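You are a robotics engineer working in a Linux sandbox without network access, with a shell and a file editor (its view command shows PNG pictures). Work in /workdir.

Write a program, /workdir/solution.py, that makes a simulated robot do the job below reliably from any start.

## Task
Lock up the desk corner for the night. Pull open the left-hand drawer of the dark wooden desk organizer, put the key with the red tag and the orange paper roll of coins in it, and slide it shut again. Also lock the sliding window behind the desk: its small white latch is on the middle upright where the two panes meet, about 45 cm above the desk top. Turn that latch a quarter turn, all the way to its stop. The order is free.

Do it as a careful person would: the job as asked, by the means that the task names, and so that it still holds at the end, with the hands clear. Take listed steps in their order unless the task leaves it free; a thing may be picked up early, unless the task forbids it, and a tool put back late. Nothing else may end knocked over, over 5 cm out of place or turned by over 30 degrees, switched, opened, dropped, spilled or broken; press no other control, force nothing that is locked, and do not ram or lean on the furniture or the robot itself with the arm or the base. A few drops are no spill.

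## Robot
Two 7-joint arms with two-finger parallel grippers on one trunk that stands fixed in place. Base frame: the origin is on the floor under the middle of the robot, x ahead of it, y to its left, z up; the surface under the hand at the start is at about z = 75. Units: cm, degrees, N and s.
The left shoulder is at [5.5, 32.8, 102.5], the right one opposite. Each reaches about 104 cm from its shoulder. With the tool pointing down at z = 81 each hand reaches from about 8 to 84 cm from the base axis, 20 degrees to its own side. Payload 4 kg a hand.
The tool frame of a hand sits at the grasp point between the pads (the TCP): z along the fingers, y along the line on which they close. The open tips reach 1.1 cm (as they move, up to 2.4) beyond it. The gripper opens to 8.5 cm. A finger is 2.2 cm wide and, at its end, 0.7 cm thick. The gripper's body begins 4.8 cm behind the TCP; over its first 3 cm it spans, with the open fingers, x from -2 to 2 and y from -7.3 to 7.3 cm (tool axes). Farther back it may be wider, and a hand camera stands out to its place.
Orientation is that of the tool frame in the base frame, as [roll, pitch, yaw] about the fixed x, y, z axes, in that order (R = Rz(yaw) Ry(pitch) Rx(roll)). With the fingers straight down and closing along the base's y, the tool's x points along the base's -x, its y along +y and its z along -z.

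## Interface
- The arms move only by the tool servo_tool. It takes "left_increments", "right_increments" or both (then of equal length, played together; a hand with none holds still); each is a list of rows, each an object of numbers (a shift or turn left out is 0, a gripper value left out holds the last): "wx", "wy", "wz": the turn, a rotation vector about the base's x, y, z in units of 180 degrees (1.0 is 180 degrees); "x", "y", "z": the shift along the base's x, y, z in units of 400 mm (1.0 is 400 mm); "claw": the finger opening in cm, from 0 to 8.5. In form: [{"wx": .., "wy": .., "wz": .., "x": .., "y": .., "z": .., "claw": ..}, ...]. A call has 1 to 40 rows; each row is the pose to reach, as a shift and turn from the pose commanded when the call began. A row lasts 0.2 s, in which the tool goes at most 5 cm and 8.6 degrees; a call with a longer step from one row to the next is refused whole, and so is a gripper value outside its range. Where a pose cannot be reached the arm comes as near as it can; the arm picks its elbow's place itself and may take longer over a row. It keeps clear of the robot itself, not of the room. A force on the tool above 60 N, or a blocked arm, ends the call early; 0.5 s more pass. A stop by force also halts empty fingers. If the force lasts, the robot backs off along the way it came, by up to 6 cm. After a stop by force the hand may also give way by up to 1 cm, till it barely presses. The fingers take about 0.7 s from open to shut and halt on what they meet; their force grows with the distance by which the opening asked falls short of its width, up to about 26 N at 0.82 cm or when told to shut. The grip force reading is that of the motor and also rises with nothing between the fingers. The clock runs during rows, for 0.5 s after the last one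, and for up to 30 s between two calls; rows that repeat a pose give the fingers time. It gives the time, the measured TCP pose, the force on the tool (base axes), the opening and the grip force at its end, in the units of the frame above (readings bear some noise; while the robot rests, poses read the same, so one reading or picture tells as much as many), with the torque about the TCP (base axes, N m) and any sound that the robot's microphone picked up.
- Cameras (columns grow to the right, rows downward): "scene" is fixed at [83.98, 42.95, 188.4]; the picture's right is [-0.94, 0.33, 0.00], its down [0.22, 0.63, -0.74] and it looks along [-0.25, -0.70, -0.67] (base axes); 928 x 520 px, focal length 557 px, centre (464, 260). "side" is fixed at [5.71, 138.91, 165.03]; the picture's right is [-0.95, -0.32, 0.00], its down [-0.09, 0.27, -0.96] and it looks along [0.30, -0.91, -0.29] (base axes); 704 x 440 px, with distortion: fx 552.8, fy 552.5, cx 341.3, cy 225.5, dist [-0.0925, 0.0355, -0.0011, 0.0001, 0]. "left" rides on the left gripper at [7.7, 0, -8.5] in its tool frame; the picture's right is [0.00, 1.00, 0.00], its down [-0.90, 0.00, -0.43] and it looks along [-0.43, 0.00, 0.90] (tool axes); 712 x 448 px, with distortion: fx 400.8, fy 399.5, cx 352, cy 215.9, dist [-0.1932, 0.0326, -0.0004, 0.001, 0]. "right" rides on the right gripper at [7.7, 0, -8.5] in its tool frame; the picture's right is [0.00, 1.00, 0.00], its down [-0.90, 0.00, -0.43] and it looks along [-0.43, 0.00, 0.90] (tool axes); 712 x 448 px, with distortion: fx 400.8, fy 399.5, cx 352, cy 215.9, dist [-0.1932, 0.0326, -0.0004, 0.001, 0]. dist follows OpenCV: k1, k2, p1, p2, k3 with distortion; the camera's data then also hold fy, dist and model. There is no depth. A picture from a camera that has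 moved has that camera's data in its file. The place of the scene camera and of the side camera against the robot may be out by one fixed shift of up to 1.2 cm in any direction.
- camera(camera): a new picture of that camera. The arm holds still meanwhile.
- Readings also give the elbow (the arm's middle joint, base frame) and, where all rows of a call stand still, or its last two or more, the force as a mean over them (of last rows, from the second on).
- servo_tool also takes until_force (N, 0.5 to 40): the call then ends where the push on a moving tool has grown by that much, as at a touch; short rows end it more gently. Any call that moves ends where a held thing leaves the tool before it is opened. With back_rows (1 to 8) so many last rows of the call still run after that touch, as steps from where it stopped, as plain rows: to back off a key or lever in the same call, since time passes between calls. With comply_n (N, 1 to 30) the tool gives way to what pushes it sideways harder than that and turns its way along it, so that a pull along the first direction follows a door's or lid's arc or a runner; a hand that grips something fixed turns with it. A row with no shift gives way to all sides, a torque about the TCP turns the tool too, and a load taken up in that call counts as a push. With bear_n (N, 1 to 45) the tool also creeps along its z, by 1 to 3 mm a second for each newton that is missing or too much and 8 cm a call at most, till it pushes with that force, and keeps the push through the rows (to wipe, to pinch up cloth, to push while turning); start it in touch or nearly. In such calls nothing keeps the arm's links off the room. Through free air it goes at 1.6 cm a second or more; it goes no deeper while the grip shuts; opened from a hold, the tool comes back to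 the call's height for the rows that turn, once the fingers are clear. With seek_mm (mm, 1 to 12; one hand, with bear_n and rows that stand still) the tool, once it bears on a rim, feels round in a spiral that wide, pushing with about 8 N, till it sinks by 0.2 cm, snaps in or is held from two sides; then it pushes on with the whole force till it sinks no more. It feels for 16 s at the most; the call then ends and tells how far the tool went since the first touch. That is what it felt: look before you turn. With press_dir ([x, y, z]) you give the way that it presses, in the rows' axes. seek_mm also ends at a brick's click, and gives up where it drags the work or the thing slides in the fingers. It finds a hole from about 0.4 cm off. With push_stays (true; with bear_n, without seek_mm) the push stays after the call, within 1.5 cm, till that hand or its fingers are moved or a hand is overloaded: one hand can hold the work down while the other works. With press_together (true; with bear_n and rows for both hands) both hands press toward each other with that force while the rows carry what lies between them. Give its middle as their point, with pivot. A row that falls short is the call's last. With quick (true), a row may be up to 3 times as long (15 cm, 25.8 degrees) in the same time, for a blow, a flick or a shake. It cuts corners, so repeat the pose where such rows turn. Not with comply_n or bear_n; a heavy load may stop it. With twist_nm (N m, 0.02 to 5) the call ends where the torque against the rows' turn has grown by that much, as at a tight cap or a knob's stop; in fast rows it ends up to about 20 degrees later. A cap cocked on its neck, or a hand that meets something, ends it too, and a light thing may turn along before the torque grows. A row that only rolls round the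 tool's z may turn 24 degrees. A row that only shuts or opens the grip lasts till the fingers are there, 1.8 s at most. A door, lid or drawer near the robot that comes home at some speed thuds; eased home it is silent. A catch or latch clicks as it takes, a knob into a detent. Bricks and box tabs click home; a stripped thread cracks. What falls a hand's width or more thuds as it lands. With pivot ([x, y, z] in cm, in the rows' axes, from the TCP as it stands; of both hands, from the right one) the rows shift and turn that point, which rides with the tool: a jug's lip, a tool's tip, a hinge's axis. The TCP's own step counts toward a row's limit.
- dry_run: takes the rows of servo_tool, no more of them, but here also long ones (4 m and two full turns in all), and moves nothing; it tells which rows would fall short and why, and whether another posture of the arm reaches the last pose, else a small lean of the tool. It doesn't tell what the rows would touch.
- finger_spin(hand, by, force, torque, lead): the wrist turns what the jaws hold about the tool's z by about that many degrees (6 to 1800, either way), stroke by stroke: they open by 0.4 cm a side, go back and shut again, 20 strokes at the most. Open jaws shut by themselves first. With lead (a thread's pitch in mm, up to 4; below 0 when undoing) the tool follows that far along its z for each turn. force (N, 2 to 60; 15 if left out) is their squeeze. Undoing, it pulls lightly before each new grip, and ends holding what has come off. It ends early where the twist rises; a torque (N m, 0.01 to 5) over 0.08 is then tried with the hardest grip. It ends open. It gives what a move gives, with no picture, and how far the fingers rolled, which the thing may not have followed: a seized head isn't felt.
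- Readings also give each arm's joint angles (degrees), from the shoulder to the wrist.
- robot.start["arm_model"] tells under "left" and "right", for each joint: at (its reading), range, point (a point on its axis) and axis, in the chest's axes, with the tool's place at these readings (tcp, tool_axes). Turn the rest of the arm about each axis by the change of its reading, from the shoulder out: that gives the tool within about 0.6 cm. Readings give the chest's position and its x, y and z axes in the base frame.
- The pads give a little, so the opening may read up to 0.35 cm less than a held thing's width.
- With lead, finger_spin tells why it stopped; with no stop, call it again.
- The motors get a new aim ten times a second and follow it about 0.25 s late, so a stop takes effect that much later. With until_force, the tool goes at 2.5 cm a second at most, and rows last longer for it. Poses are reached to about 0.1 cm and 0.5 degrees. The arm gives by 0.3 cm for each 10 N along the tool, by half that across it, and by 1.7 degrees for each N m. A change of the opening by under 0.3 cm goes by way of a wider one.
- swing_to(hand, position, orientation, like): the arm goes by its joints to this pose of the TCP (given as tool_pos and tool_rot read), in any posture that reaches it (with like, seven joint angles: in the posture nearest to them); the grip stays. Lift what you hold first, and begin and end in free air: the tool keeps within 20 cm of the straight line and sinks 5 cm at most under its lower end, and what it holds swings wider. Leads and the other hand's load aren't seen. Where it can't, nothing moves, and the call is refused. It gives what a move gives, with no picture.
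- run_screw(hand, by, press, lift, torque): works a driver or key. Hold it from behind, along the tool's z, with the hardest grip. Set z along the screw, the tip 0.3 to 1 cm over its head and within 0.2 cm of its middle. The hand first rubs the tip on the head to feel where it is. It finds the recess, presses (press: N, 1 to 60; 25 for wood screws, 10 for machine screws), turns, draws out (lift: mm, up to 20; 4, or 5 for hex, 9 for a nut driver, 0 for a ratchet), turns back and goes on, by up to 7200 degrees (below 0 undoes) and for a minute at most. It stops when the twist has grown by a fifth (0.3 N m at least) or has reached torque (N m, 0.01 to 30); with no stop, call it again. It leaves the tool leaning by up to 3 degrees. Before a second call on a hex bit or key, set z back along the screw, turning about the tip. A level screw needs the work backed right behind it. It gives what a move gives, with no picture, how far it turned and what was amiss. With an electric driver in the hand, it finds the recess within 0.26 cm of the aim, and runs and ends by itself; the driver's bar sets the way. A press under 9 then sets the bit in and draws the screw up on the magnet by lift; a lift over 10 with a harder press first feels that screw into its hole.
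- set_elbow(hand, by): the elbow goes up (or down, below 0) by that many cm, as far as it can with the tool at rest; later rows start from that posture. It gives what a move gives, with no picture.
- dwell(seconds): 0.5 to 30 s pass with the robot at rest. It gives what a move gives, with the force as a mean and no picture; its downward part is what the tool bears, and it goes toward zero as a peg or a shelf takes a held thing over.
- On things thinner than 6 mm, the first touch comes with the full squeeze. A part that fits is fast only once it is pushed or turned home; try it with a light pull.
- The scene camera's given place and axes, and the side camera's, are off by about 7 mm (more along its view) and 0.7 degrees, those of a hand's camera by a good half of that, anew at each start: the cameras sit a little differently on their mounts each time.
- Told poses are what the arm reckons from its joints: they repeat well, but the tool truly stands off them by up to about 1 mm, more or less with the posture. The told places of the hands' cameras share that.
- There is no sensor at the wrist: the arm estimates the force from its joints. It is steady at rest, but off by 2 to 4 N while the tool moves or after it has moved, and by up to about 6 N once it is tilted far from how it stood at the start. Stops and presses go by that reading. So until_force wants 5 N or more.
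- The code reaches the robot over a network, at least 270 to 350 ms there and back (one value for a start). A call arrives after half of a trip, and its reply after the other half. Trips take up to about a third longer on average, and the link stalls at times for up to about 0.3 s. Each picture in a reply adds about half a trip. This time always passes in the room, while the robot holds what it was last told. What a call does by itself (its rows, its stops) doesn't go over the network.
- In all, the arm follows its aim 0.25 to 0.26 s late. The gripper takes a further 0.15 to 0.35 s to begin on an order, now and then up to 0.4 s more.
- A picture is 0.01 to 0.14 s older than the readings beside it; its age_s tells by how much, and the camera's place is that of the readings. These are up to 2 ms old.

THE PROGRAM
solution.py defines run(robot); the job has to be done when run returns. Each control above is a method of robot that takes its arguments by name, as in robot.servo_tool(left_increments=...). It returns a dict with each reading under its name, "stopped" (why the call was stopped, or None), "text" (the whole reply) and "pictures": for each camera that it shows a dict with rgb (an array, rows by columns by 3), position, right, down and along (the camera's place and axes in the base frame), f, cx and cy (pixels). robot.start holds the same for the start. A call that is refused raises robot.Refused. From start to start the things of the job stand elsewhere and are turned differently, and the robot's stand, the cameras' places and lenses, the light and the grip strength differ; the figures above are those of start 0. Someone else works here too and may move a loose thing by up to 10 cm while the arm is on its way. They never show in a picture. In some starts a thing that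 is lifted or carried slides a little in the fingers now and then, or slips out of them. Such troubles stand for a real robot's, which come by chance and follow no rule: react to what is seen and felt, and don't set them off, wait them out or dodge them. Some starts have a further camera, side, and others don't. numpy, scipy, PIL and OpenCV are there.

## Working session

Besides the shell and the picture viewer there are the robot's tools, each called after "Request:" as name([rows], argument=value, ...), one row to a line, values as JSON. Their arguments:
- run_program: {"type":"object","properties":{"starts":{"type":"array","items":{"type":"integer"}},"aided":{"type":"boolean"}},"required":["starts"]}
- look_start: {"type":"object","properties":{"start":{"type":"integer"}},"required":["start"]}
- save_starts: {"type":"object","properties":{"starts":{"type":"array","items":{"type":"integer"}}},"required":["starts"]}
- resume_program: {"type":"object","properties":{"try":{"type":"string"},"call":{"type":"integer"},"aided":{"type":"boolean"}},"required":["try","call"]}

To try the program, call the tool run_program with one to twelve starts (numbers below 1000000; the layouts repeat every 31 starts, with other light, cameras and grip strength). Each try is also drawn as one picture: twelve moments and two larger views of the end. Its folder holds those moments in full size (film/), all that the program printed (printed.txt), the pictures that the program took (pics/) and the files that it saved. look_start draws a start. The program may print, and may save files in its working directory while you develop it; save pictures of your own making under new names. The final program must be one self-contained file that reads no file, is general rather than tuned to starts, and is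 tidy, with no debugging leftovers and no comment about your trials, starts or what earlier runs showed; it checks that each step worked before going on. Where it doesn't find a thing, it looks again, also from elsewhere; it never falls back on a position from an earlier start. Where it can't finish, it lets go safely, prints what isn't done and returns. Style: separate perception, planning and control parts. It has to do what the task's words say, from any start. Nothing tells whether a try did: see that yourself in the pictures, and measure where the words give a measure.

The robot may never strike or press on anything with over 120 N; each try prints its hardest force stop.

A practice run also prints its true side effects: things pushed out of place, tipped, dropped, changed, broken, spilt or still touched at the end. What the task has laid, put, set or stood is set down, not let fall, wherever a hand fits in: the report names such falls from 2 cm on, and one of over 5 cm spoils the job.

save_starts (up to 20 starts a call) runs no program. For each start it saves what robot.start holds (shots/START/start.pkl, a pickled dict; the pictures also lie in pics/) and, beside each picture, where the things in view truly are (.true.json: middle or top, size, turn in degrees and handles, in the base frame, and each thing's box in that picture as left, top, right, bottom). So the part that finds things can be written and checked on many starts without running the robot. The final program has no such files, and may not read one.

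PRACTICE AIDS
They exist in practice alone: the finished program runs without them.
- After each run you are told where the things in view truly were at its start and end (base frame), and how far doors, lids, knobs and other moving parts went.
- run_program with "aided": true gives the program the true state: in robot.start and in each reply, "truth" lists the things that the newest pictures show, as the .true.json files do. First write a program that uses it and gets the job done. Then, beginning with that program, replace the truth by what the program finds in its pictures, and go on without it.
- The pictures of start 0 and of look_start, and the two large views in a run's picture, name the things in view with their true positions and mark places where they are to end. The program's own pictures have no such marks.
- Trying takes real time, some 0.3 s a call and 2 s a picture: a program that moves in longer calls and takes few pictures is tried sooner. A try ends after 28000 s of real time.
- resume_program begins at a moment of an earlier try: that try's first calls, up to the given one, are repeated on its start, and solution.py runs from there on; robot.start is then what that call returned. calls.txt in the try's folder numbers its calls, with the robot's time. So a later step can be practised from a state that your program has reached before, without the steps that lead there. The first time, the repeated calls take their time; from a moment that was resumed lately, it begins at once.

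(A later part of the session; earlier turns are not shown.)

```bash
cd /workdir; mkdir -p tmp; cat > mont.py <<'E'
import sys,cv2,numpy as np
def mont(files,out,cols=2,scale=1.0,labels=None):
    ims=[cv2.imread(f) if isinstance(f,str) else f for f in files]
    ims=[cv2.resize(i,None,fx=scale,fy=scale,interpolation=cv2.INTER_AREA if scale<1 else cv2.INTER_CUBIC) for i in ims]
    h=max(i.shape[0] for i in ims); w=max(i.shape[1] for i in ims)
    rows=(len(ims)+cols-1)//cols
    M=np.zeros((rows*h,cols*w,3),np.uint8)
    for k,i in enumerate(ims):
        r,c=divmod(k,cols); M[r*h:r*h+i.shape[0],c*w:c*w+i.shape[1]]=i
        l=labels[k] if labels else (files[k][-28:] if isinstance(files[k],str) else '')
        cv2.putText(M,str(l),(c*w+4,r*h+14),0,0.45,(0,255,255),1)
    cv2.imwrite(out,M)
if __name__=='__main__':
    mont(sys.argv[4:],sys.argv[1],int(sys.argv[2]),float(sys.argv[3]))
E
python3 mont.py tmp/a.png 2 1 shots/{1,2,3,4,5,9}/pics/000_scene.png; python3 mont.py tmp/b.png 2 1 shots/{2,3,4,10}/pics/000_right.png shots/{3,4}/pics/000_side.png
```

```text
(no output)
```

View /workdir/tmp/a.png

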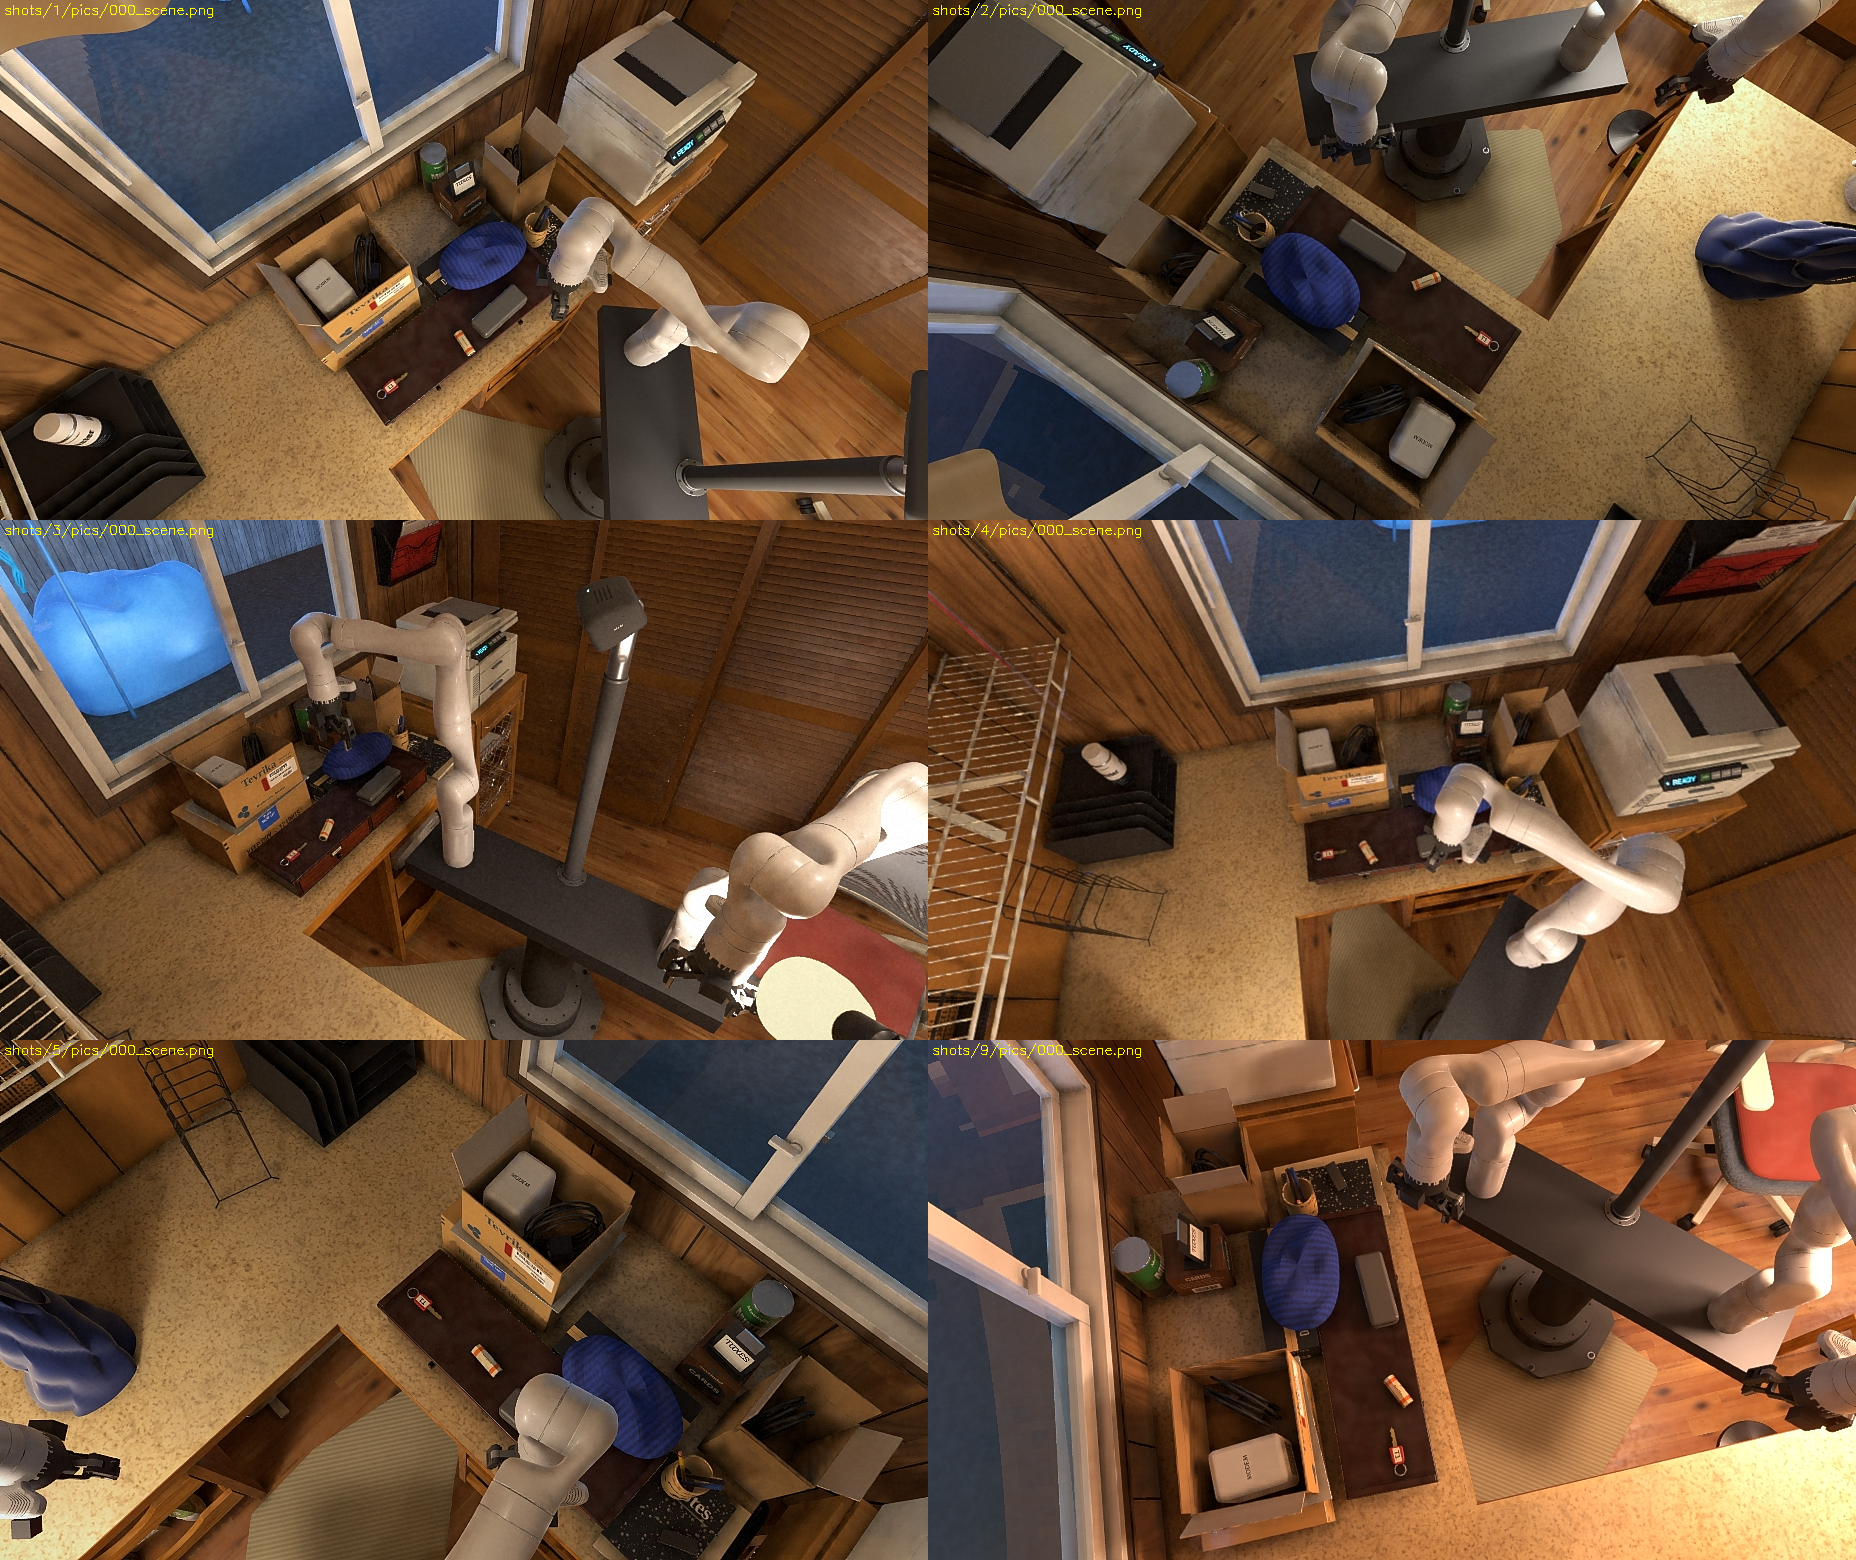

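View /workdir/tmp/b.png

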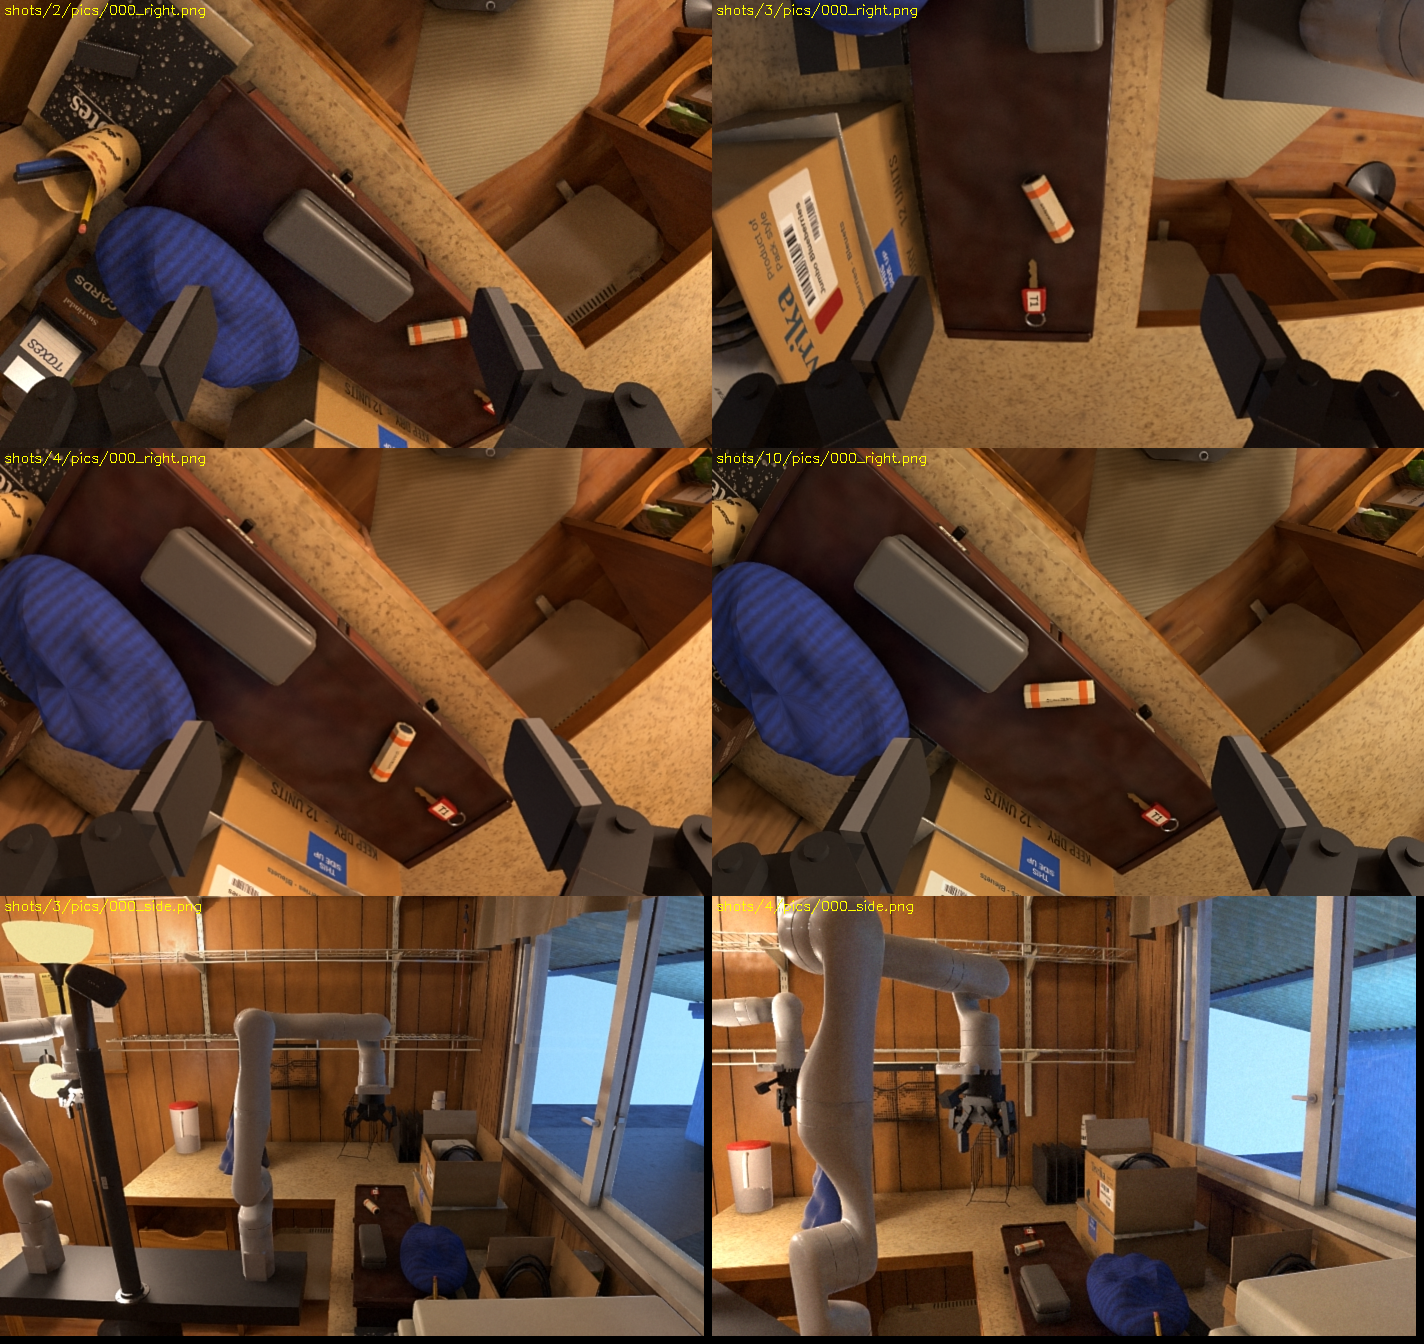

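```bash
cd /workdir; cat > crops.py <<'E'
import json,glob,cv2,sys,numpy as np
from mont import mont
name=sys.argv[1]; cams=sys.argv[2].split(','); R=int(sys.argv[3]); sc=float(sys.argv[4])
ims=[];L=[]
for i in range(20):
    for c in cams:
        f=f'shots/{i}/pics/000_{c}'
        try: T=json.load(open(f+'.true.json'))['things']
        except: continue
        for t in T:
            if t['name']==name and 'box' in t:
                b=t['box']; im=cv2.imread(f+'.png'); im=cv2.copyMakeBorder(im,R,R,R,R,0)
                x=(b[0]+b[2])//2+R; y=(b[1]+b[3])//2+R
                ims.append(im[y-R:y+R,x-R:x+R]); L.append(f'{i} {c}')
mont(ims,'tmp/a.png',7,sc,L)
E
python3 crops.py "window latch" scene,side 28 4.5
```

```text
(no output)
```

View /workdir/tmp/a.png

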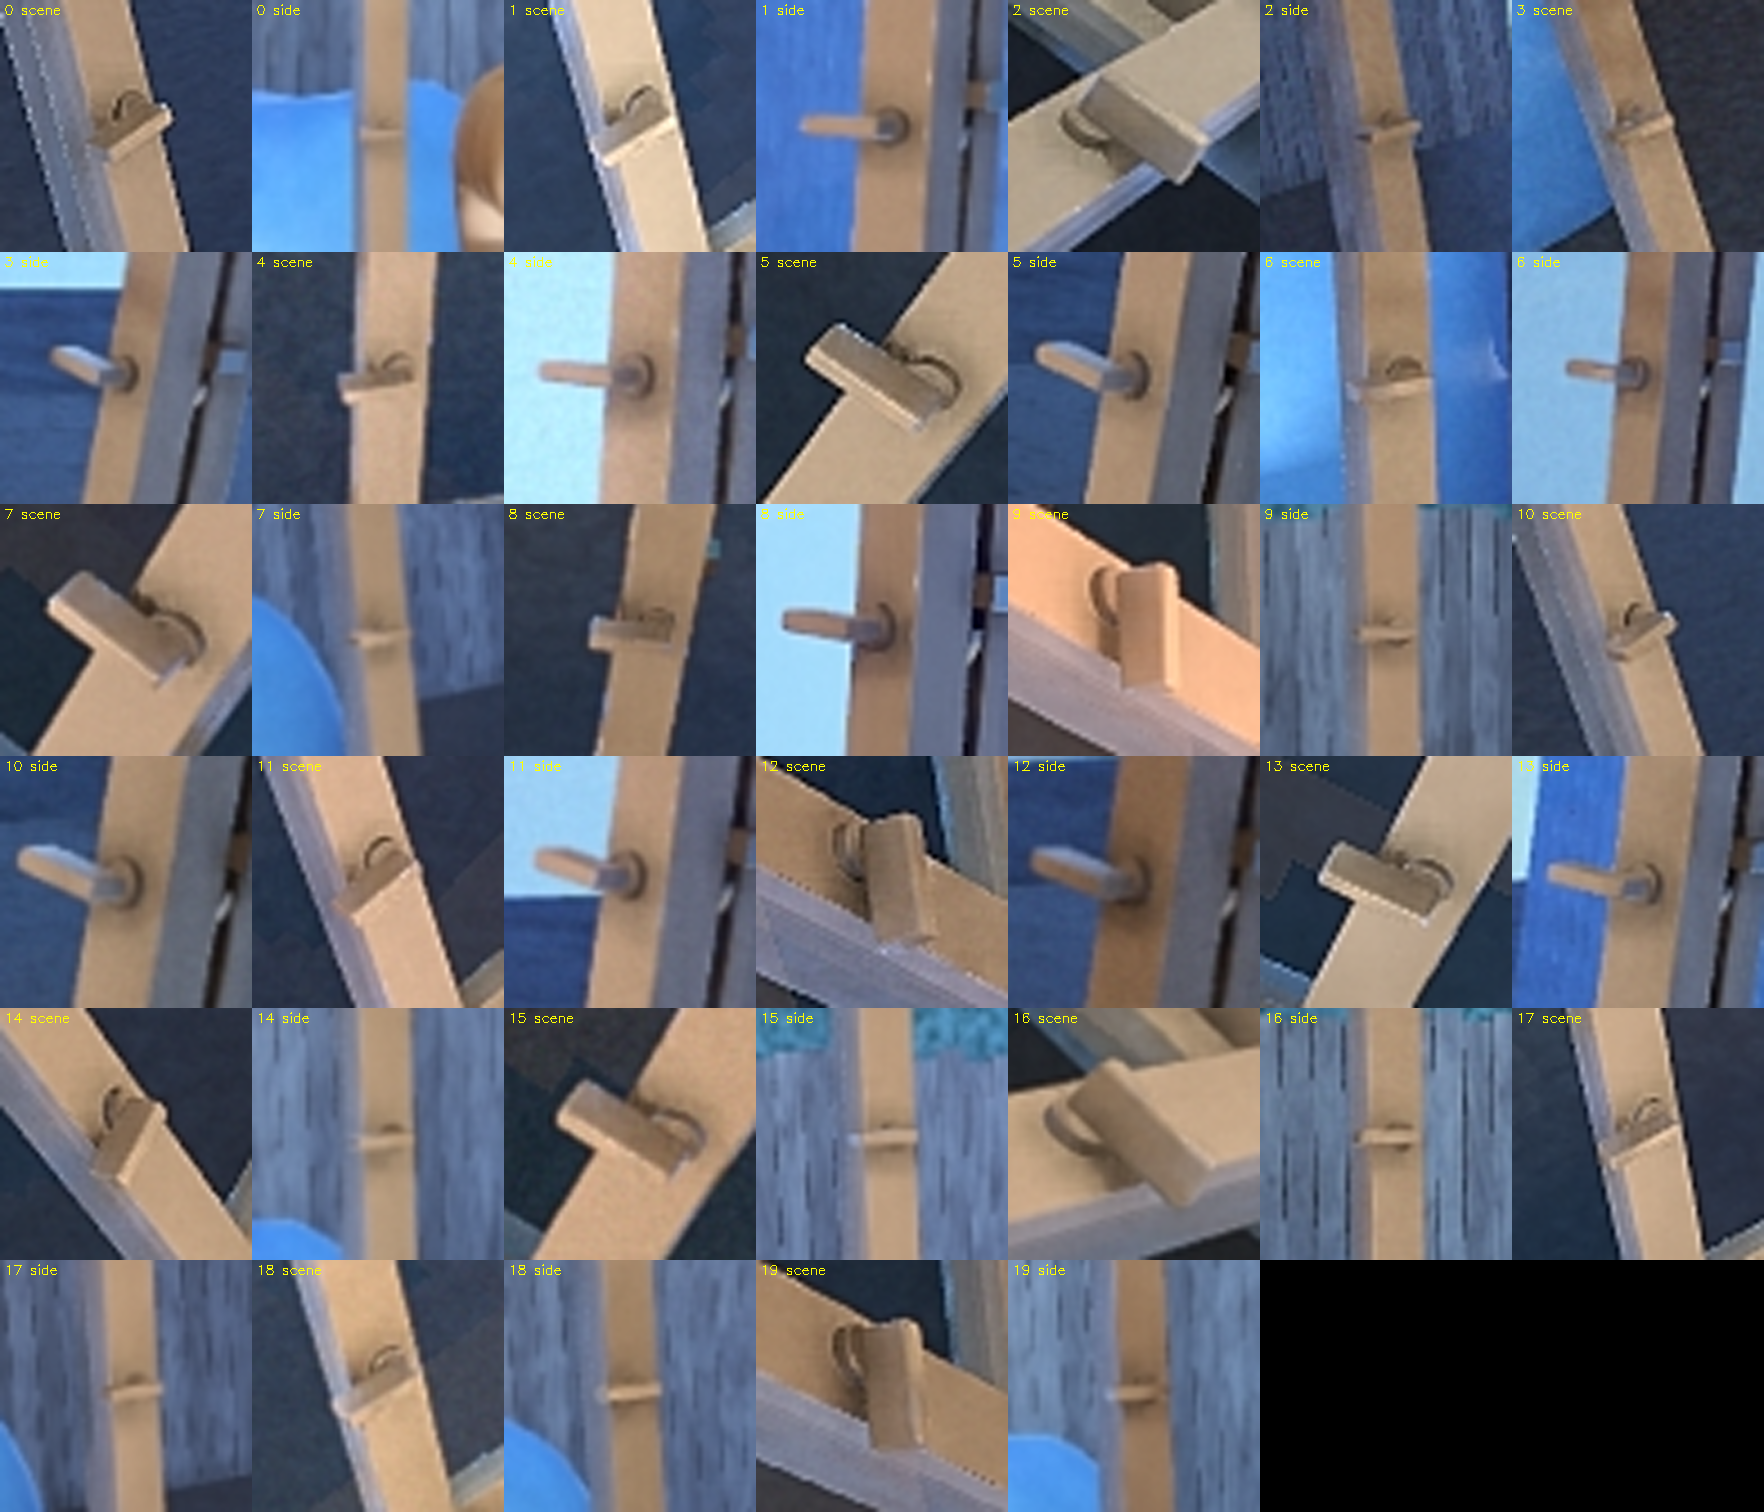

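```bash
cd /workdir; mkdir -p dev; cat > dev/base.py <<'E'
import numpy as np, cv2, pickle
from scipy.spatial.transform import Rotation as Rot
from scipy.optimize import least_squares
UP=np.array([0,0,1.0])
def unit(v):
    v=np.asarray(v,float); return v/np.linalg.norm(v)
def turn(axis,deg): return Rot.from_rotvec(unit(axis)*np.radians(deg)).as_matrix()
def frame(z,x):
    z=unit(z); x=unit(np.asarray(x,float)-z*np.dot(x,z)); return np.column_stack([x,np.cross(z,x),z])
def rpy(R): return Rot.from_matrix(R).as_euler('xyz',degrees=True)
def from_rpy(a): return Rot.from_euler('xyz',a,degrees=True).as_matrix()
class Kin:
    def __init__(s,start,hand):
        m=start['arm_model'][hand]
        s.at=np.array(m['at']); s.range=np.array(m['range'])
        C=np.array(start['chest axes']).T; c=np.array(start['chest position'])
        s.pts=np.array(m['point'])@C.T+c; s.ax=np.array([unit(a) for a in m['axis']])@C.T
        s.tcp=C@np.array(m['tcp'])+c; s.R0=from_rpy(start[hand+'_tool_rot'])
    def fk(s,q):
        R=np.eye(3); t=np.zeros(3); P=[];A=[]
        for i in range(7):
            P.append(R@s.pts[i]+t); A.append(R@s.ax[i])
            x,y,z=s.ax[i]; K=np.array([[0,-z,y],[z,0,-x],[-y,x,0]]); a=np.radians(q[i]-s.at[i])
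            Ri=np.eye(3)+np.sin(a)*K+(1-np.cos(a))*K@K
            t=R@(s.pts[i]-Ri@s.pts[i])+t; R=R@Ri
        return R@s.tcp+t,R@s.R0,np.array(P),np.array(A)
    def ik(s,p,R,q0,it=60,margin=3):
        q=np.array(q0,float); lo=s.range[:,0]+margin; hi=s.range[:,1]-margin
        for k in range(it):
            pp,RR,P,A=s.fk(q)
            e=np.r_[p-pp,30*Rot.from_matrix(R@RR.T).as_rotvec()]
            if np.linalg.norm(e)<0.02: break
            J=np.vstack([np.cross(A,pp-P).T,30*A.T])
            free=np.ones(7,bool)
            for _ in range(3):
                Jf=J*free
                d=np.degrees(Jf.T@np.linalg.solve(Jf@Jf.T+1.0*np.eye(6),e))
                bad=((q<=lo+1e-6)&(d<0))|((q>=hi-1e-6)&(d>0))
                if not bad.any(): break
                free&=~bad
            d*=min(1,15/max(np.abs(d).max(),1e-9))
            q=np.clip(q+d,lo,hi)
        return q,np.linalg.norm(e)
class Hand:
    def __init__(s,robot,hand='right'):
        s.r=robot; s.h=hand; s.last=robot.start
    @property
    def p(s): return np.array(s.last[s.h+'_tool_pos'])
    @property
    def R(s): return from_rpy(s.last[s.h+'_tool_rot'])
    @property
    def q(s): return np.array(s.last[s.h+'_joint angles'])
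    def log(s,tag):
        l=s.last;h=s.h
        print(tag,'t',l['clock'],'p',l[h+'_tool_pos'],'r',l[h+'_tool_rot'],'F',l[h+'_wrist_force'],'T',l[h+'_wrist_torque'],'w',l[h+'_grip_width'],l[h+'_grasp_force'],'q',l[h+'_joint angles'],'el',l[h+'_elbow'],'stop',l['stopped'],{k:l[k] for k in l if 'sound' in k})
    def rows(s,dp,dw,n,claw=None):
        out=[]
        for k in range(1,n+1):
            f=k/n; a=np.asarray(dp)*f/40; w=np.asarray(dw)*f/180
            r=dict(x=a[0],y=a[1],z=a[2],wx=w[0],wy=w[1],wz=w[2]); r={k:float(v) for k,v in r.items()}
            if claw is not None: r['claw']=float(claw)
            out.append(r)
        return out
    def servo(s,rows,tag='',**kw):
        s.last=s.r.servo_tool(**{s.h+'_increments':rows},**kw); s.log(tag); return s.last
    def move(s,p=None,R=None,claw=None,step=3.0,astep=7,tag='move',**kw):
        dp=np.zeros(3) if p is None else np.asarray(p)-s.p
        dw=np.zeros(3) if R is None else np.degrees(Rot.from_matrix(R@s.R.T).as_rotvec())
        n=int(min(40,max(1,np.ceil(np.linalg.norm(dp)/step),np.ceil(np.linalg.norm(dw)/astep))))
        return s.servo(s.rows(dp,dw,n,claw),tag,**kw)
    def grip(s,w): return s.servo([dict(claw=float(w))],'grip')
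    def swing(s,p,R,like=None):
        kw={} if like is None else dict(like=[float(a) for a in like])
        s.last=s.r.swing_to(hand=s.h,position=[float(a) for a in p],orientation=[float(a) for a in rpy(R)],**kw); s.log('swing')
    def pic(s,cam=None):
        r=s.r.camera(camera=cam or s.h); return r['pictures'][cam or s.h]
def thing(reply,name):
    t=reply['truth']
    if isinstance(t,dict): t=t['things']
    for x in t:
        if x['name']==name: return x
E
cat > dev/e1.py <<'E'
def run(robot):
    print(type(robot.start['truth']), [t['name'] for t in robot.start['truth']] if isinstance(robot.start['truth'],list) else robot.start['truth'].keys())
    H=Hand(robot); K=Kin(robot.start,'right')
    d=thing(robot.start,'stamp drawer'); n=unit(d['axis']); kn=np.array(d['handles'][0])
    R=frame(-UP,n)
    r=H.move(kn-n*3+UP*28,R)
    print(r.keys(), list(r['pictures'].keys())); print(r['text'])
    H.pic()
    z=unit(-UP*np.cos(np.radians(20))-n*np.sin(np.radians(20)))
    H.move(kn+n*5+UP*14,frame(z,n)); H.pic()
    H.move(kn-z*5,frame(z,n)); H.pic()
    H.grip(3); H.pic()
    H.grip(0); H.pic()
    H.grip(8.5)
    H.move(kn+n*3+UP*28,R)
    H.pic('scene');H.pic('side')
E
cat dev/base.py dev/e1.py > solution.py
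```

```text
(no output)
```

Request:
run_program(starts=[0], aided=true)

```text
start 0: the program ran to its end; ended at 16 s after 14 calls; force stops 0; side effects: none; picture: runs/002_start0/film.png
truly, at the start (base frame, cm): stamp drawer middle [67.5, -21.1, 78.2], slid to 0.0 (shut 0.0, open 11.0); ignition key middle [75.0, -15.5, 84.4], turned -45.0 degrees; coin roll middle [62.9, -23.9, 85.2], turned -155.0 degrees; window latch middle [86.4, -77.6, 121.9], turned to 90.0 degrees (shut 0.0, open 90.0); glasses case lid middle [48.1, -37.8, 87.0], turned to -0.0 degrees (shut 0.0, open 100.0); glasses case middle [48.1, -37.8, 85.0], turned -133.0 degrees; knitted hat middle [53.8, -54.0, 87.6]; clip drawer middle [45.7, -41.8, 78.2], slid to 0.0 (shut 0.0, open 11.0); desk organizer middle [58.8, -33.8, 79.8], turned -137.0 degrees; pencil middle [39.6, -64.4, 85.3], turned -128.0 degrees; pen middle [37.0, -66.3, 84.9], turned -152.0 degrees; pen middle [38.1, -67.3, 85.0], turned -91.0 degrees; pencil cup middle [38.4, -65.5, 82.9], turned -135.0 degrees
truly, at the end (base frame, cm): stamp drawer middle [67.5, -21.1, 78.2], slid to 0.0 (shut 0.0, open 11.0); ignition key middle [75.0, -15.5, 84.4], turned -45.0 degrees; coin roll middle [62.9, -23.9, 85.2], turned -155.0 degrees; window latch middle [86.4, -77.6, 121.9], turned to 90.0 degrees (shut 0.0, open 90.0); glasses case lid middle [48.1, -37.8, 87.0], turned to -0.0 degrees (shut 0.0, open 100.0); glasses case middle [48.1, -37.8, 85.0], turned -133.0 degrees; desk organizer middle [58.8, -33.8, 79.8], turned -137.0 degrees; clip drawer middle [45.7, -41.8, 78.2], slid to 0.0 (shut 0.0, open 11.0); tied cable bundle middle [83.6, -43.5, 98.9], turned -83.0 degrees; knitted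 hat middle [53.8, -54.0, 87.6]; berry box middle [87.7, -39.6, 97.8], turned -136.0 degrees; old modem middle [92.3, -35.0, 97.4], turned -131.0 degrees; plastic document sleeve middle [88.4, -39.6, 90.1], turned -132.0 degrees; diskette box middle [58.5, -56.4, 79.4], turned -135.0 degrees; berry box wall-side flap middle [97.9, -29.7, 109.3], turned to 22.0 degrees (shut -88.0, open 175.0); shipping carton middle [90.7, -38.7, 82.5], turned -135.0 degrees
truly, parts that move: stamp drawer slides from 0 (shut) to 110 (open) mm: 0 at the start, 0 to 0 on the way, 0 at the end; window latch turns from 0 (shut) to 90 (open) degrees: 90 at the start, 90 to 90 on the way, 90 at the end; glasses case lid turns from 0 (shut) to 100 (open) degrees: -0 at the start, -0 to -0 on the way, -0 at the end; clip drawer slides from 0 (shut) to 110 (open) mm: 0 at the start, 0 to 0 on the way, 0 at the end; berry box wall-side flap turns from -88 (shut) to 175 (open) degrees: 22 at the start, 22 to 22 on the way, 22 at the end
es', 'left_elbow', 'right_tool_pos', 'right_tool_rot', 'right_wrist_force', 'right_wrist_torque', 'right_grip_width', 'right_grasp_force', 'right_joint angles', 'right_elbow', 'right hand out of reach, approached as far as the arm can', "right joints allow a turn about the tool's z of", 'chest position', 'chest axes', 'truth', 'pictures']) []
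clock: 2.5
left_tool_pos: [37.39, 33.53, 112.96]
left_tool_rot: [180.0, 0.1, 180.0]
left_wrist_force: [-0.1, -0.4, -0.1]
left_wrist_torque: [-0.08, -0.15, -0.12]
left_grip_width: 8.53
left_grasp_force: 0.0
left_joint angles: [-109.0, -20.7, -77.5, 89.8, -20.3, 94.5, -149.4]
left_elbow: [10.02, 18.11, 141.59]
right_tool_pos: [54.9, -24.18, 108.99]
right_tool_rot: [179.9, 0.3, 150.6]
right_wrist_force: [-1.8, 0.9, 0.5]
right_wrist_torque: [-0.17, -0.21, -0.02]
right_grip_width: 8.53
right_grasp_force: 0.0
right_joint angles: [-137.8, -55.6, -72.8, 64.1, -63.1, 117.5, -175.4]
right_elbow: [31.31, -8.7, 125.79]
right hand out of reach, approached as far as the arm can: row 8 (row 8: joint 6, 7 at its end (1 is at the shoulder); short by 3.1 cm and 5.0 degrees)
right joints allow a turn about the tool's z of: [0.0, -360.0]
chest position: [-0.02, 0.0, 102.47]
chest axes: [[1.0, 0.0001, 0.0], [-0.0001, 1.0, 0.0], [0.0, 0.0, 1.0]]
move t 4.1 p [55.24, -23.23, 107.41] r [179.9, 2.5, 149.1] F [-1.0, 1.2, 0.8] T [-0.23, -0.18, -0.08] w 8.53 0.0 q [-135.7, -59.8, -67.3, 67.7, -67.3, 117.6, -175.3] el [31.6, -6.69, 123.09] stop None {}
move t 5.9 p [56.13, -22.09, 103.78] r [-179.9, 5.1, 147.3] F [1.5, -0.3, 1.7] T [-0.03, 0.15, 0.07] w 8.53 0.1 q [-133.9, -67.2, -61.4, 73.0, -73.8, 117.3, -175.2] el [32.39, -4.31, 118.3] stop None {}
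grip t 8.4 p [56.12, -22.08, 103.81] r [-179.9, 5.1, 147.3] F [1.2, -0.5, 0.7] T [0.02, 0.12, 0.0] w 2.99 0.1 q [-133.9, -67.1, -61.4, 73.0, -73.7, 117.3, -175.2] el [32.39, -4.31, 118.3] stop None {}
grip t 10.6 p [56.12, -22.08, 103.81] r [-179.9, 5.1, 147.3] F [1.6, -0.5, 0.5] T [0.03, 0.2, -0.01] w 0.0 20.6 q [-133.9, -67.1, -61.4, 73.0, -73.7, 117.3, -175.2] el [32.39, -4.31, 118.3] stop None {}
grip t 13.2 p [56.12, -22.08, 103.81] r [-179.9, 5.1, 147.3] F [1.5, -0.5, 0.0] T [0.03, 0.2, -0.01] w 8.53 0.2 q [-133.9, -67.1, -61.4, 73.0, -73.7, 117.3, -175.2] el [32.39, -4.31, 118.3] stop None {}
move t 14.3 p [56.12, -22.08, 103.81] r [-179.9, 5.1, 147.3] F [1.2, -0.4, -0.1] T [0.03, 0.17, 0.0] w 8.53 0.0 q [-133.9, -67.1, -61.4, 73.0, -73.7, 117.3, -175.2] el [32.39, -4.31, 118.3] stop None {}
```

```bash
cd /workdir; cat > dev/ikt.py <<'E'
exec(open('dev/base.py').read())
import json,glob
np.set_printoptions(precision=0,suppress=True,linewidth=200)
def truth(i):
    T={}
    for f in glob.glob(f'shots/{i}/pics/*.true.json'):
        for t in json.load(open(f))['things']: T[t['name']]=t
    return T
def sols(K,p,R,N=40):
    rng=np.random.default_rng(0); out=[]
    for k in range(N):
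        q0=rng.uniform(K.range[:,0],K.range[:,1])*0.8
        q,e=K.ik(p,R,q0,100)
        if e<0.05:
            P=K.fk(q)[2]
            out.append((np.min(np.minimum(q-K.range[:,0],K.range[:,1]-q)),q,P[3]))
    return sorted(out,key=lambda a:-a[0])
if __name__=='__main__':
  for i in (0,2,3,4):
    s=pickle.load(open(f'shots/{i}/start.pkl','rb')); K=Kin(s,'right'); T=truth(i)
    print('start',i,K.at)
    n=unit(T['stamp drawer']['axis']); kn=np.array(T['stamp drawer']['handles'][0])
    for tilt in (15,30):
      for out in (0,11):
        z=unit(-UP*np.cos(np.radians(tilt))-n*np.sin(np.radians(tilt)))
        S=[a for a in sols(K,kn+n*out,frame(z,-n),25) if a[2][2]>110]
        print(' knob',tilt,out,len(S),*[(round(a[0]),a[1],a[2]) for a in S[:2]])
    L=T['window latch']; ax=unit(L['axis']); pv=np.array(L['pivot'])
    for x in (np.cross(ax,UP),UP):
        S=[a for a in sols(K,pv-ax*2,frame(ax,x),25) if a[2][2]>105]
        print(' latch',x,len(S),*[(round(a[0]),a[1],a[2]) for a in S[:2]])
E
python3 dev/ikt.py; cat runs/002_start0/printed.txt | head -3 | cut -c1-900; ls runs/002_start0 runs/002_start0/pics; cat runs/002_start0/calls.txt
```

```text
start 0 [-109.  -22.  -77.   90.  -21.   95. -148.]
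 knob 15 0 10 (65, array([ 16.,  51., -14.,  80.,  33.,  49., -93.]), array([ 38., -25., 129.])) (64, array([ 40.,  53.,  32.,  81., -15.,  45., -58.]), array([ 32., -12., 127.]))
 knob 15 11 10 (58, array([  26.,   49.,  -14.,   87.,   35.,   49., -106.]), array([ 35., -20., 130.])) (57, array([ 47.,  49.,  22.,  88.,  -2.,  43., -78.]), array([ 28., -10., 130.]))
 knob 30 0 10 (59, array([  28.,   51.,   -4.,   86.,   48.,   47., -112.]), array([ 35., -18., 129.])) (58, array([ 46.,  53.,  27.,  87.,  14.,  37., -88.]), array([ 30.,  -9., 127.]))
 knob 30 11 13 (56, array([  43.,   50.,    0.,   89.,   41.,   49., -119.]), array([ 30., -12., 129.])) (56, array([  50.,   50.,   13.,   89.,   29.,   44., -110.]), array([ 27.,  -8., 129.]))
 latch [-1. -1.  0.] 19 (62, array([   3.,   55.,   58.,   64.,  -25.,   -8., -109.]), array([ 41., -32., 126.])) (62, array([ -1.,  51.,  46.,  64., -47., -12., -78.]), array([ 39., -34., 129.]))
 latch [0. 0. 1.] 15 (62, array([  5.,  58.,  68.,  64.,  10.,  -7., -62.]), array([ 42., -31., 124.])) (62, array([  5.,  58.,  67.,  64.,   9.,  -7., -61.]), array([ 42., -31., 124.]))
start 2 [-109.  -22.  -77.   90.  -21.   95. -148.]
 knob 15 0 10 (65, array([ 39.,  58.,  30.,  69., -14.,  52., -62.]), array([ 34., -11., 125.])) (63, array([ 43.,  60.,  38.,  69., -23.,  54., -56.]), array([ 33.,  -9., 123.]))
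 knob 15 11 10 (67, array([ 46.,  54.,  21.,  75.,  -3.,  50., -79.]), array([ 30.,  -9., 127.])) (63, array([ 57.,  59.,  44.,  76., -27.,  54., -62.]), array([ 26.,  -3., 124.]))
 knob 30 0 10 (68, array([ 45.,  58.,  25.,  75.,  12.,  44., -87.]), array([ 32.,  -8., 125.])) (64, array([  29.,   56.,   -6.,   74.,   45.,   53., -108.]), array([ 37., -17., 126.]))
 knob 30 11 13 (66, array([  49.,   55.,   13.,   77.,   26.,   51., -106.]), array([ 29.,  -7., 126.])) (62, array([ 68.,  64.,  52.,  78., -20.,  49., -73.]), array([ 21.,   2., 120.]))
 latch [-1. -1.  0.] 19 (55, array([   7.,   61.,   70.,   57.,  -41.,    1., -105.]), array([ 43., -29., 122.])) (55, array([   7.,   61.,   70.,   57.,  -29.,    1., -116.]), array([ 43., -29., 122.]))
 latch [0. 0. 1.] 16 (55, array([  7.,  62.,  72.,  57., -71.,   1.,  14.]), array([ 43., -29., 122.])) (55, array([  7.,  61.,  69.,  57.,   9.,   1., -64.]), array([ 43., -29., 122.]))
start 3 [ -98.    5.  -28.   87.    2.   89. -110.]
 knob 15 0 14 (13, array([ -87.,   55.,  -69.,  132.,   87.,   63., -132.]), array([  7., -67., 127.])) (13, array([-90.,  72., -86., 132., -90., -85.,  47.]), array([  5., -73., 116.]))
 knob 15 11 7 (3, array([ -69.,   55.,  -73.,  142.,   85.,   67., -159.]), array([ 17., -65., 127.])) (3, array([ -69.,   55.,  -73.,  142.,   85.,   67., -159.]), array([ 17., -65., 127.]))
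 knob 30 0 12 (4, array([-167.,  -57., -108.,  141.,   72.,  -30., -131.]), array([ 41., -24., 125.])) (4, array([-167.,  -58., -108.,  141.,   72.,  -31., -132.]), array([ 41., -24., 124.]))
 knob 30 11 0
 latch [-1.  0.  0.] 15 (67, array([ 50., -58., 107.,  78., -23., -31., -15.]), array([-16., -61., 126.])) (55, array([-120.,   47.,  -47.,   75.,  -13.,  -26.,  -46.]), array([-10., -59., 131.]))
 latch [0. 0. 1.] 15 (69, array([-106.,   40.,  -18.,   76.,    5.,  -24.,    7.]), array([ -2., -59., 135.])) (69, array([-94.,  39.,   4.,  76.,  16., -26., -17.]), array([  4., -59., 135.]))
start 4 [ 81.  -7.  74.  93.   7.  89. 173.]
 knob 15 0 10 (45, array([-126.,  -61., -113.,  100.,  -58.,   50.,  -16.]), array([ 27.,  -2., 123.])) (45, array([  -3.,   48.,  -35.,  100.,   58.,   48., -112.]), array([ 37., -35., 131.]))
 knob 15 11 9 (38, array([   2.,   50.,  -48.,  107.,   66.,   57., -133.]), array([ 38., -33., 130.])) (37, array([  25.,   40.,  -10.,  108.,   38.,   36., -111.]), array([ 31., -22., 135.]))
 knob 30 0 10 (39, array([  15.,   46.,  -20.,  106.,   70.,   46., -132.]), array([ 35., -26., 132.])) (38, array([  29.,   43.,    1.,  107.,   56.,   34., -123.]), array([ 32., -20., 133.]))
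 knob 30 11 13 (36, array([-111.,  -51., -135.,  109.,   -8.,   27.,  -76.]), array([ 17.,  -2., 129.])) (35, array([  41.,   42.,   -2.,  110.,   53.,   40., -134.]), array([ 28., -15., 134.]))
 latch [-1. -1.  0.] 17 (70, array([ -11.,   45.,   39.,   72.,  -12.,  -19., -105.]), array([ 35., -39., 132.])) (70, array([-20.,  42.,  20.,  72., -26., -22., -79.]), array([ 32., -43., 134.]))
 latch [0. 0. 1.] 15 (71, array([ -2.,  52.,  63.,  73.,  14., -19., -58.]), array([ 40., -35., 128.])) (70, array([ -8.,  47.,  46.,  72.,  -5., -18., -27.]), array([ 37., -38., 131.]))
<class 'list'> ['stamp drawer', 'ignition key', 'coin roll', 'window latch', 'glasses case lid', 'glasses case', 'knitted hat', 'clip drawer', 'desk organizer', 'pencil', 'pen', 'pen', 'pencil cup']
move t 2.5 p [54.9, -24.18, 108.99] r [179.9, 0.3, 150.6] F [-1.8, 0.9, 0.5] T [-0.17, -0.21, -0.02] w 8.53 0.0 q [-137.8, -55.6, -72.8, 64.1, -63.1, 117.5, -175.4] el [31.31, -8.7, 125.79] stop None {}
dict_keys(['stopped', 'text', 'clock', 'left_tool_pos', 'left_tool_rot', 'left_wrist_force', 'left_wrist_torque', 'left_grip_width', 'left_grasp_force', 'left_joint angles', 'left_elbow', 'right_tool_pos', 'right_tool_rot', 'right_wrist_force', 'right_wrist_torque', 'right_grip_width', 'right_grasp_force', 'right_joint angles', 'right_elbow', 'right hand out of reach, approached as far as the arm can', "right joints allow a turn about the tool's z of", 'chest position', 'chest axes', 'truth', 'pictures']) []
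runs/002_start0:
calls.txt
film
film.png
pics
printed.txt
solution.py

runs/002_start0/pics:
000_left.json
000_left.png
000_right.json
000_right.png
000_scene.json
000_scene.png
000_side.json
000_side.png
002_right.json
002_right.png
004_right.json
004_right.png
007_right.json
007_right.png
009_right.json
009_right.png
011_right.json
011_right.png
015_scene.json
015_scene.png
016_side.json
016_side.png
1 2.5 s servo_tool
2 2.8 s camera
3 4.1 s servo_tool
4 4.4 s camera
5 5.9 s servo_tool
6 6.2 s camera
7 8.4 s servo_tool
8 8.8 s camera
9 10.6 s servo_tool
10 11.0 s camera
11 13.2 s servo_tool
12 14.3 s servo_tool
13 14.7 s camera
14 15.2 s camera
```

```bash
cd /workdir; python3 -c "
import pickle
for i in range(20):
    s=pickle.load(open(f'shots/{i}/start.pkl','rb')); print(i,s['right_joint angles'],s['right_tool_rot'],s['right_elbow'],s['left_joint angles'],s['left_elbow'])
"; python3 mont.py tmp/a.png 2 1.3 runs/002_start0/pics/{002,007,009,011}_right.png
```

```text
0 [-109.5, -21.5, -76.7, 89.8, -20.9, 94.8, -148.2] [-179.9, 0.1, -179.9] [10.38, -17.61, 141.41] [-109.0, -20.6, -77.5, 89.8, -20.3, 94.5, -149.4] [10.02, 18.11, 141.59]
1 [-109.3, -21.5, -76.6, 90.0, -21.0, 94.9, -148.3] [180.0, 0.0, 179.9] [10.3, -17.5, 141.39] [-107.6, -17.6, -80.3, 89.8, -17.4, 93.1, -153.1] [9.01, 19.99, 142.41]
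2 [-109.4, -21.5, -76.7, 89.8, -21.0, 94.9, -148.2] [180.0, 0.1, 180.0] [10.39, -17.61, 141.39] [-107.5, -17.5, -80.4, 89.8, -17.3, 93.0, -153.3] [9.0, 19.99, 142.4]
3 [-98.0, 5.0, -28.2, 86.5, 2.4, 89.1, -110.2] [180.0, 0.0, -180.0] [4.92, -36.31, 144.39] [101.3, -24.2, 72.1, 92.8, 23.0, 94.6, 151.2] [10.19, 49.2, 141.1]
4 [80.5, -7.2, 74.0, 92.9, 7.1, 89.1, 173.3] [-179.8, 0.0, 180.0] [6.2, -37.69, 144.31] [-67.6, 29.6, -105.5, 89.9, 28.8, 97.8, 144.1] [12.49, 52.19, 139.4]
5 [-109.4, -21.5, -76.7, 89.9, -21.0, 94.9, -148.2] [180.0, 0.1, -179.9] [10.28, -17.6, 141.4] [-107.5, -17.6, -80.4, 89.8, -17.4, 93.0, -153.2] [8.98, 19.99, 142.4]
6 [-97.7, 5.0, -27.8, 86.6, 2.3, 89.0, -110.0] [-180.0, 0.0, 180.0] [4.89, -36.29, 144.4] [-107.2, -16.5, -81.7, 89.8, -16.2, 92.6, -154.8] [8.69, 20.7, 142.69]
7 [-109.4, -21.5, -76.7, 90.0, -21.0, 94.8, -148.2] [-180.0, 0.1, -179.9] [10.41, -17.51, 141.41] [-107.5, -17.6, -80.3, 89.9, -17.4, 93.0, -153.3] [8.98, 20.02, 142.39]
8 [80.3, -7.3, 74.0, 92.9, 7.0, 89.1, 173.4] [-180.0, 0.0, -180.0] [6.19, -37.8, 144.3] [109.8, -34.3, 65.9, 92.8, 31.4, 100.9, 138.4] [14.7, 54.5, 137.6]
9 [-109.3, -21.2, -77.0, 89.8, -20.8, 94.7, -148.6] [-180.0, 0.1, 180.0] [10.2, -17.71, 141.51] [-109.3, -21.3, -76.9, 89.9, -20.9, 94.8, -148.5] [10.29, 17.69, 141.5]
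10 [80.3, -7.2, 74.0, 93.0, 7.0, 89.0, 173.4] [-179.9, 0.0, 179.9] [6.2, -37.79, 144.31] [-67.6, 29.6, -105.4, 89.8, 28.7, 97.8, 144.1] [12.49, 52.18, 139.4]
11 [-109.3, -21.2, -77.0, 89.9, -20.8, 94.7, -148.6] [180.0, 0.1, -180.0] [10.21, -17.81, 141.5] [-109.6, -21.8, -76.5, 89.8, -21.3, 95.1, -147.8] [10.51, 17.39, 141.3]
12 [80.4, -7.2, 74.1, 92.9, 6.9, 89.0, 173.5] [179.9, 0.0, -180.0] [6.19, -37.8, 144.31] [-67.7, 29.6, -105.5, 89.9, 28.7, 97.7, 144.1] [12.39, 52.3, 139.4]
13 [80.4, -7.3, 74.0, 92.9, 7.0, 89.1, 173.5] [-179.9, 0.0, -179.9] [6.2, -37.8, 144.3] [-67.7, 29.7, -105.5, 89.8, 28.7, 97.7, 144.1] [12.49, 52.3, 139.41]
14 [-109.2, -21.2, -77.0, 89.9, -20.7, 94.7, -148.6] [-179.9, 0.1, -179.9] [10.19, -17.71, 141.49] [-109.3, -21.3, -76.9, 89.9, -20.8, 94.8, -148.4] [10.31, 17.68, 141.5]
15 [-109.4, -21.2, -76.8, 89.8, -21.1, 94.8, -148.2] [179.7, 0.3, -179.8] [10.31, -17.78, 141.49] [-107.5, -17.6, -80.3, 89.9, -17.4, 93.0, -153.3] [8.99, 20.01, 142.4]
16 [-109.3, -21.2, -77.1, 89.9, -20.8, 94.6, -148.4] [-180.0, 0.2, -179.7] [10.21, -17.71, 141.49] [-109.3, -21.3, -76.9, 89.8, -20.8, 94.7, -148.4] [10.3, 17.67, 141.51]
17 [80.3, -7.3, 74.0, 92.9, 7.0, 89.1, 173.4] [-180.0, 0.0, -180.0] [6.21, -37.8, 144.29] [-67.5, 29.6, -105.5, 89.8, 28.7, 97.7, 144.1] [12.49, 52.2, 139.42]
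18 [-70.4, 25.0, -101.4, 89.9, 24.6, 95.0, 150.1] [-179.9, 0.0, 180.0] [10.51, -49.61, 140.91] [109.3, -33.6, 66.3, 92.8, 31.0, 100.4, 139.1] [14.41, 54.2, 137.8]
19 [-63.5, 35.5, -110.6, 89.9, 33.8, 101.9, 136.4] [-179.9, 0.1, 179.9] [15.4, -55.1, 137.1] [106.6, -30.3, 68.4, 92.9, 28.3, 98.3, 143.2] [12.79, 52.59, 139.1]
```

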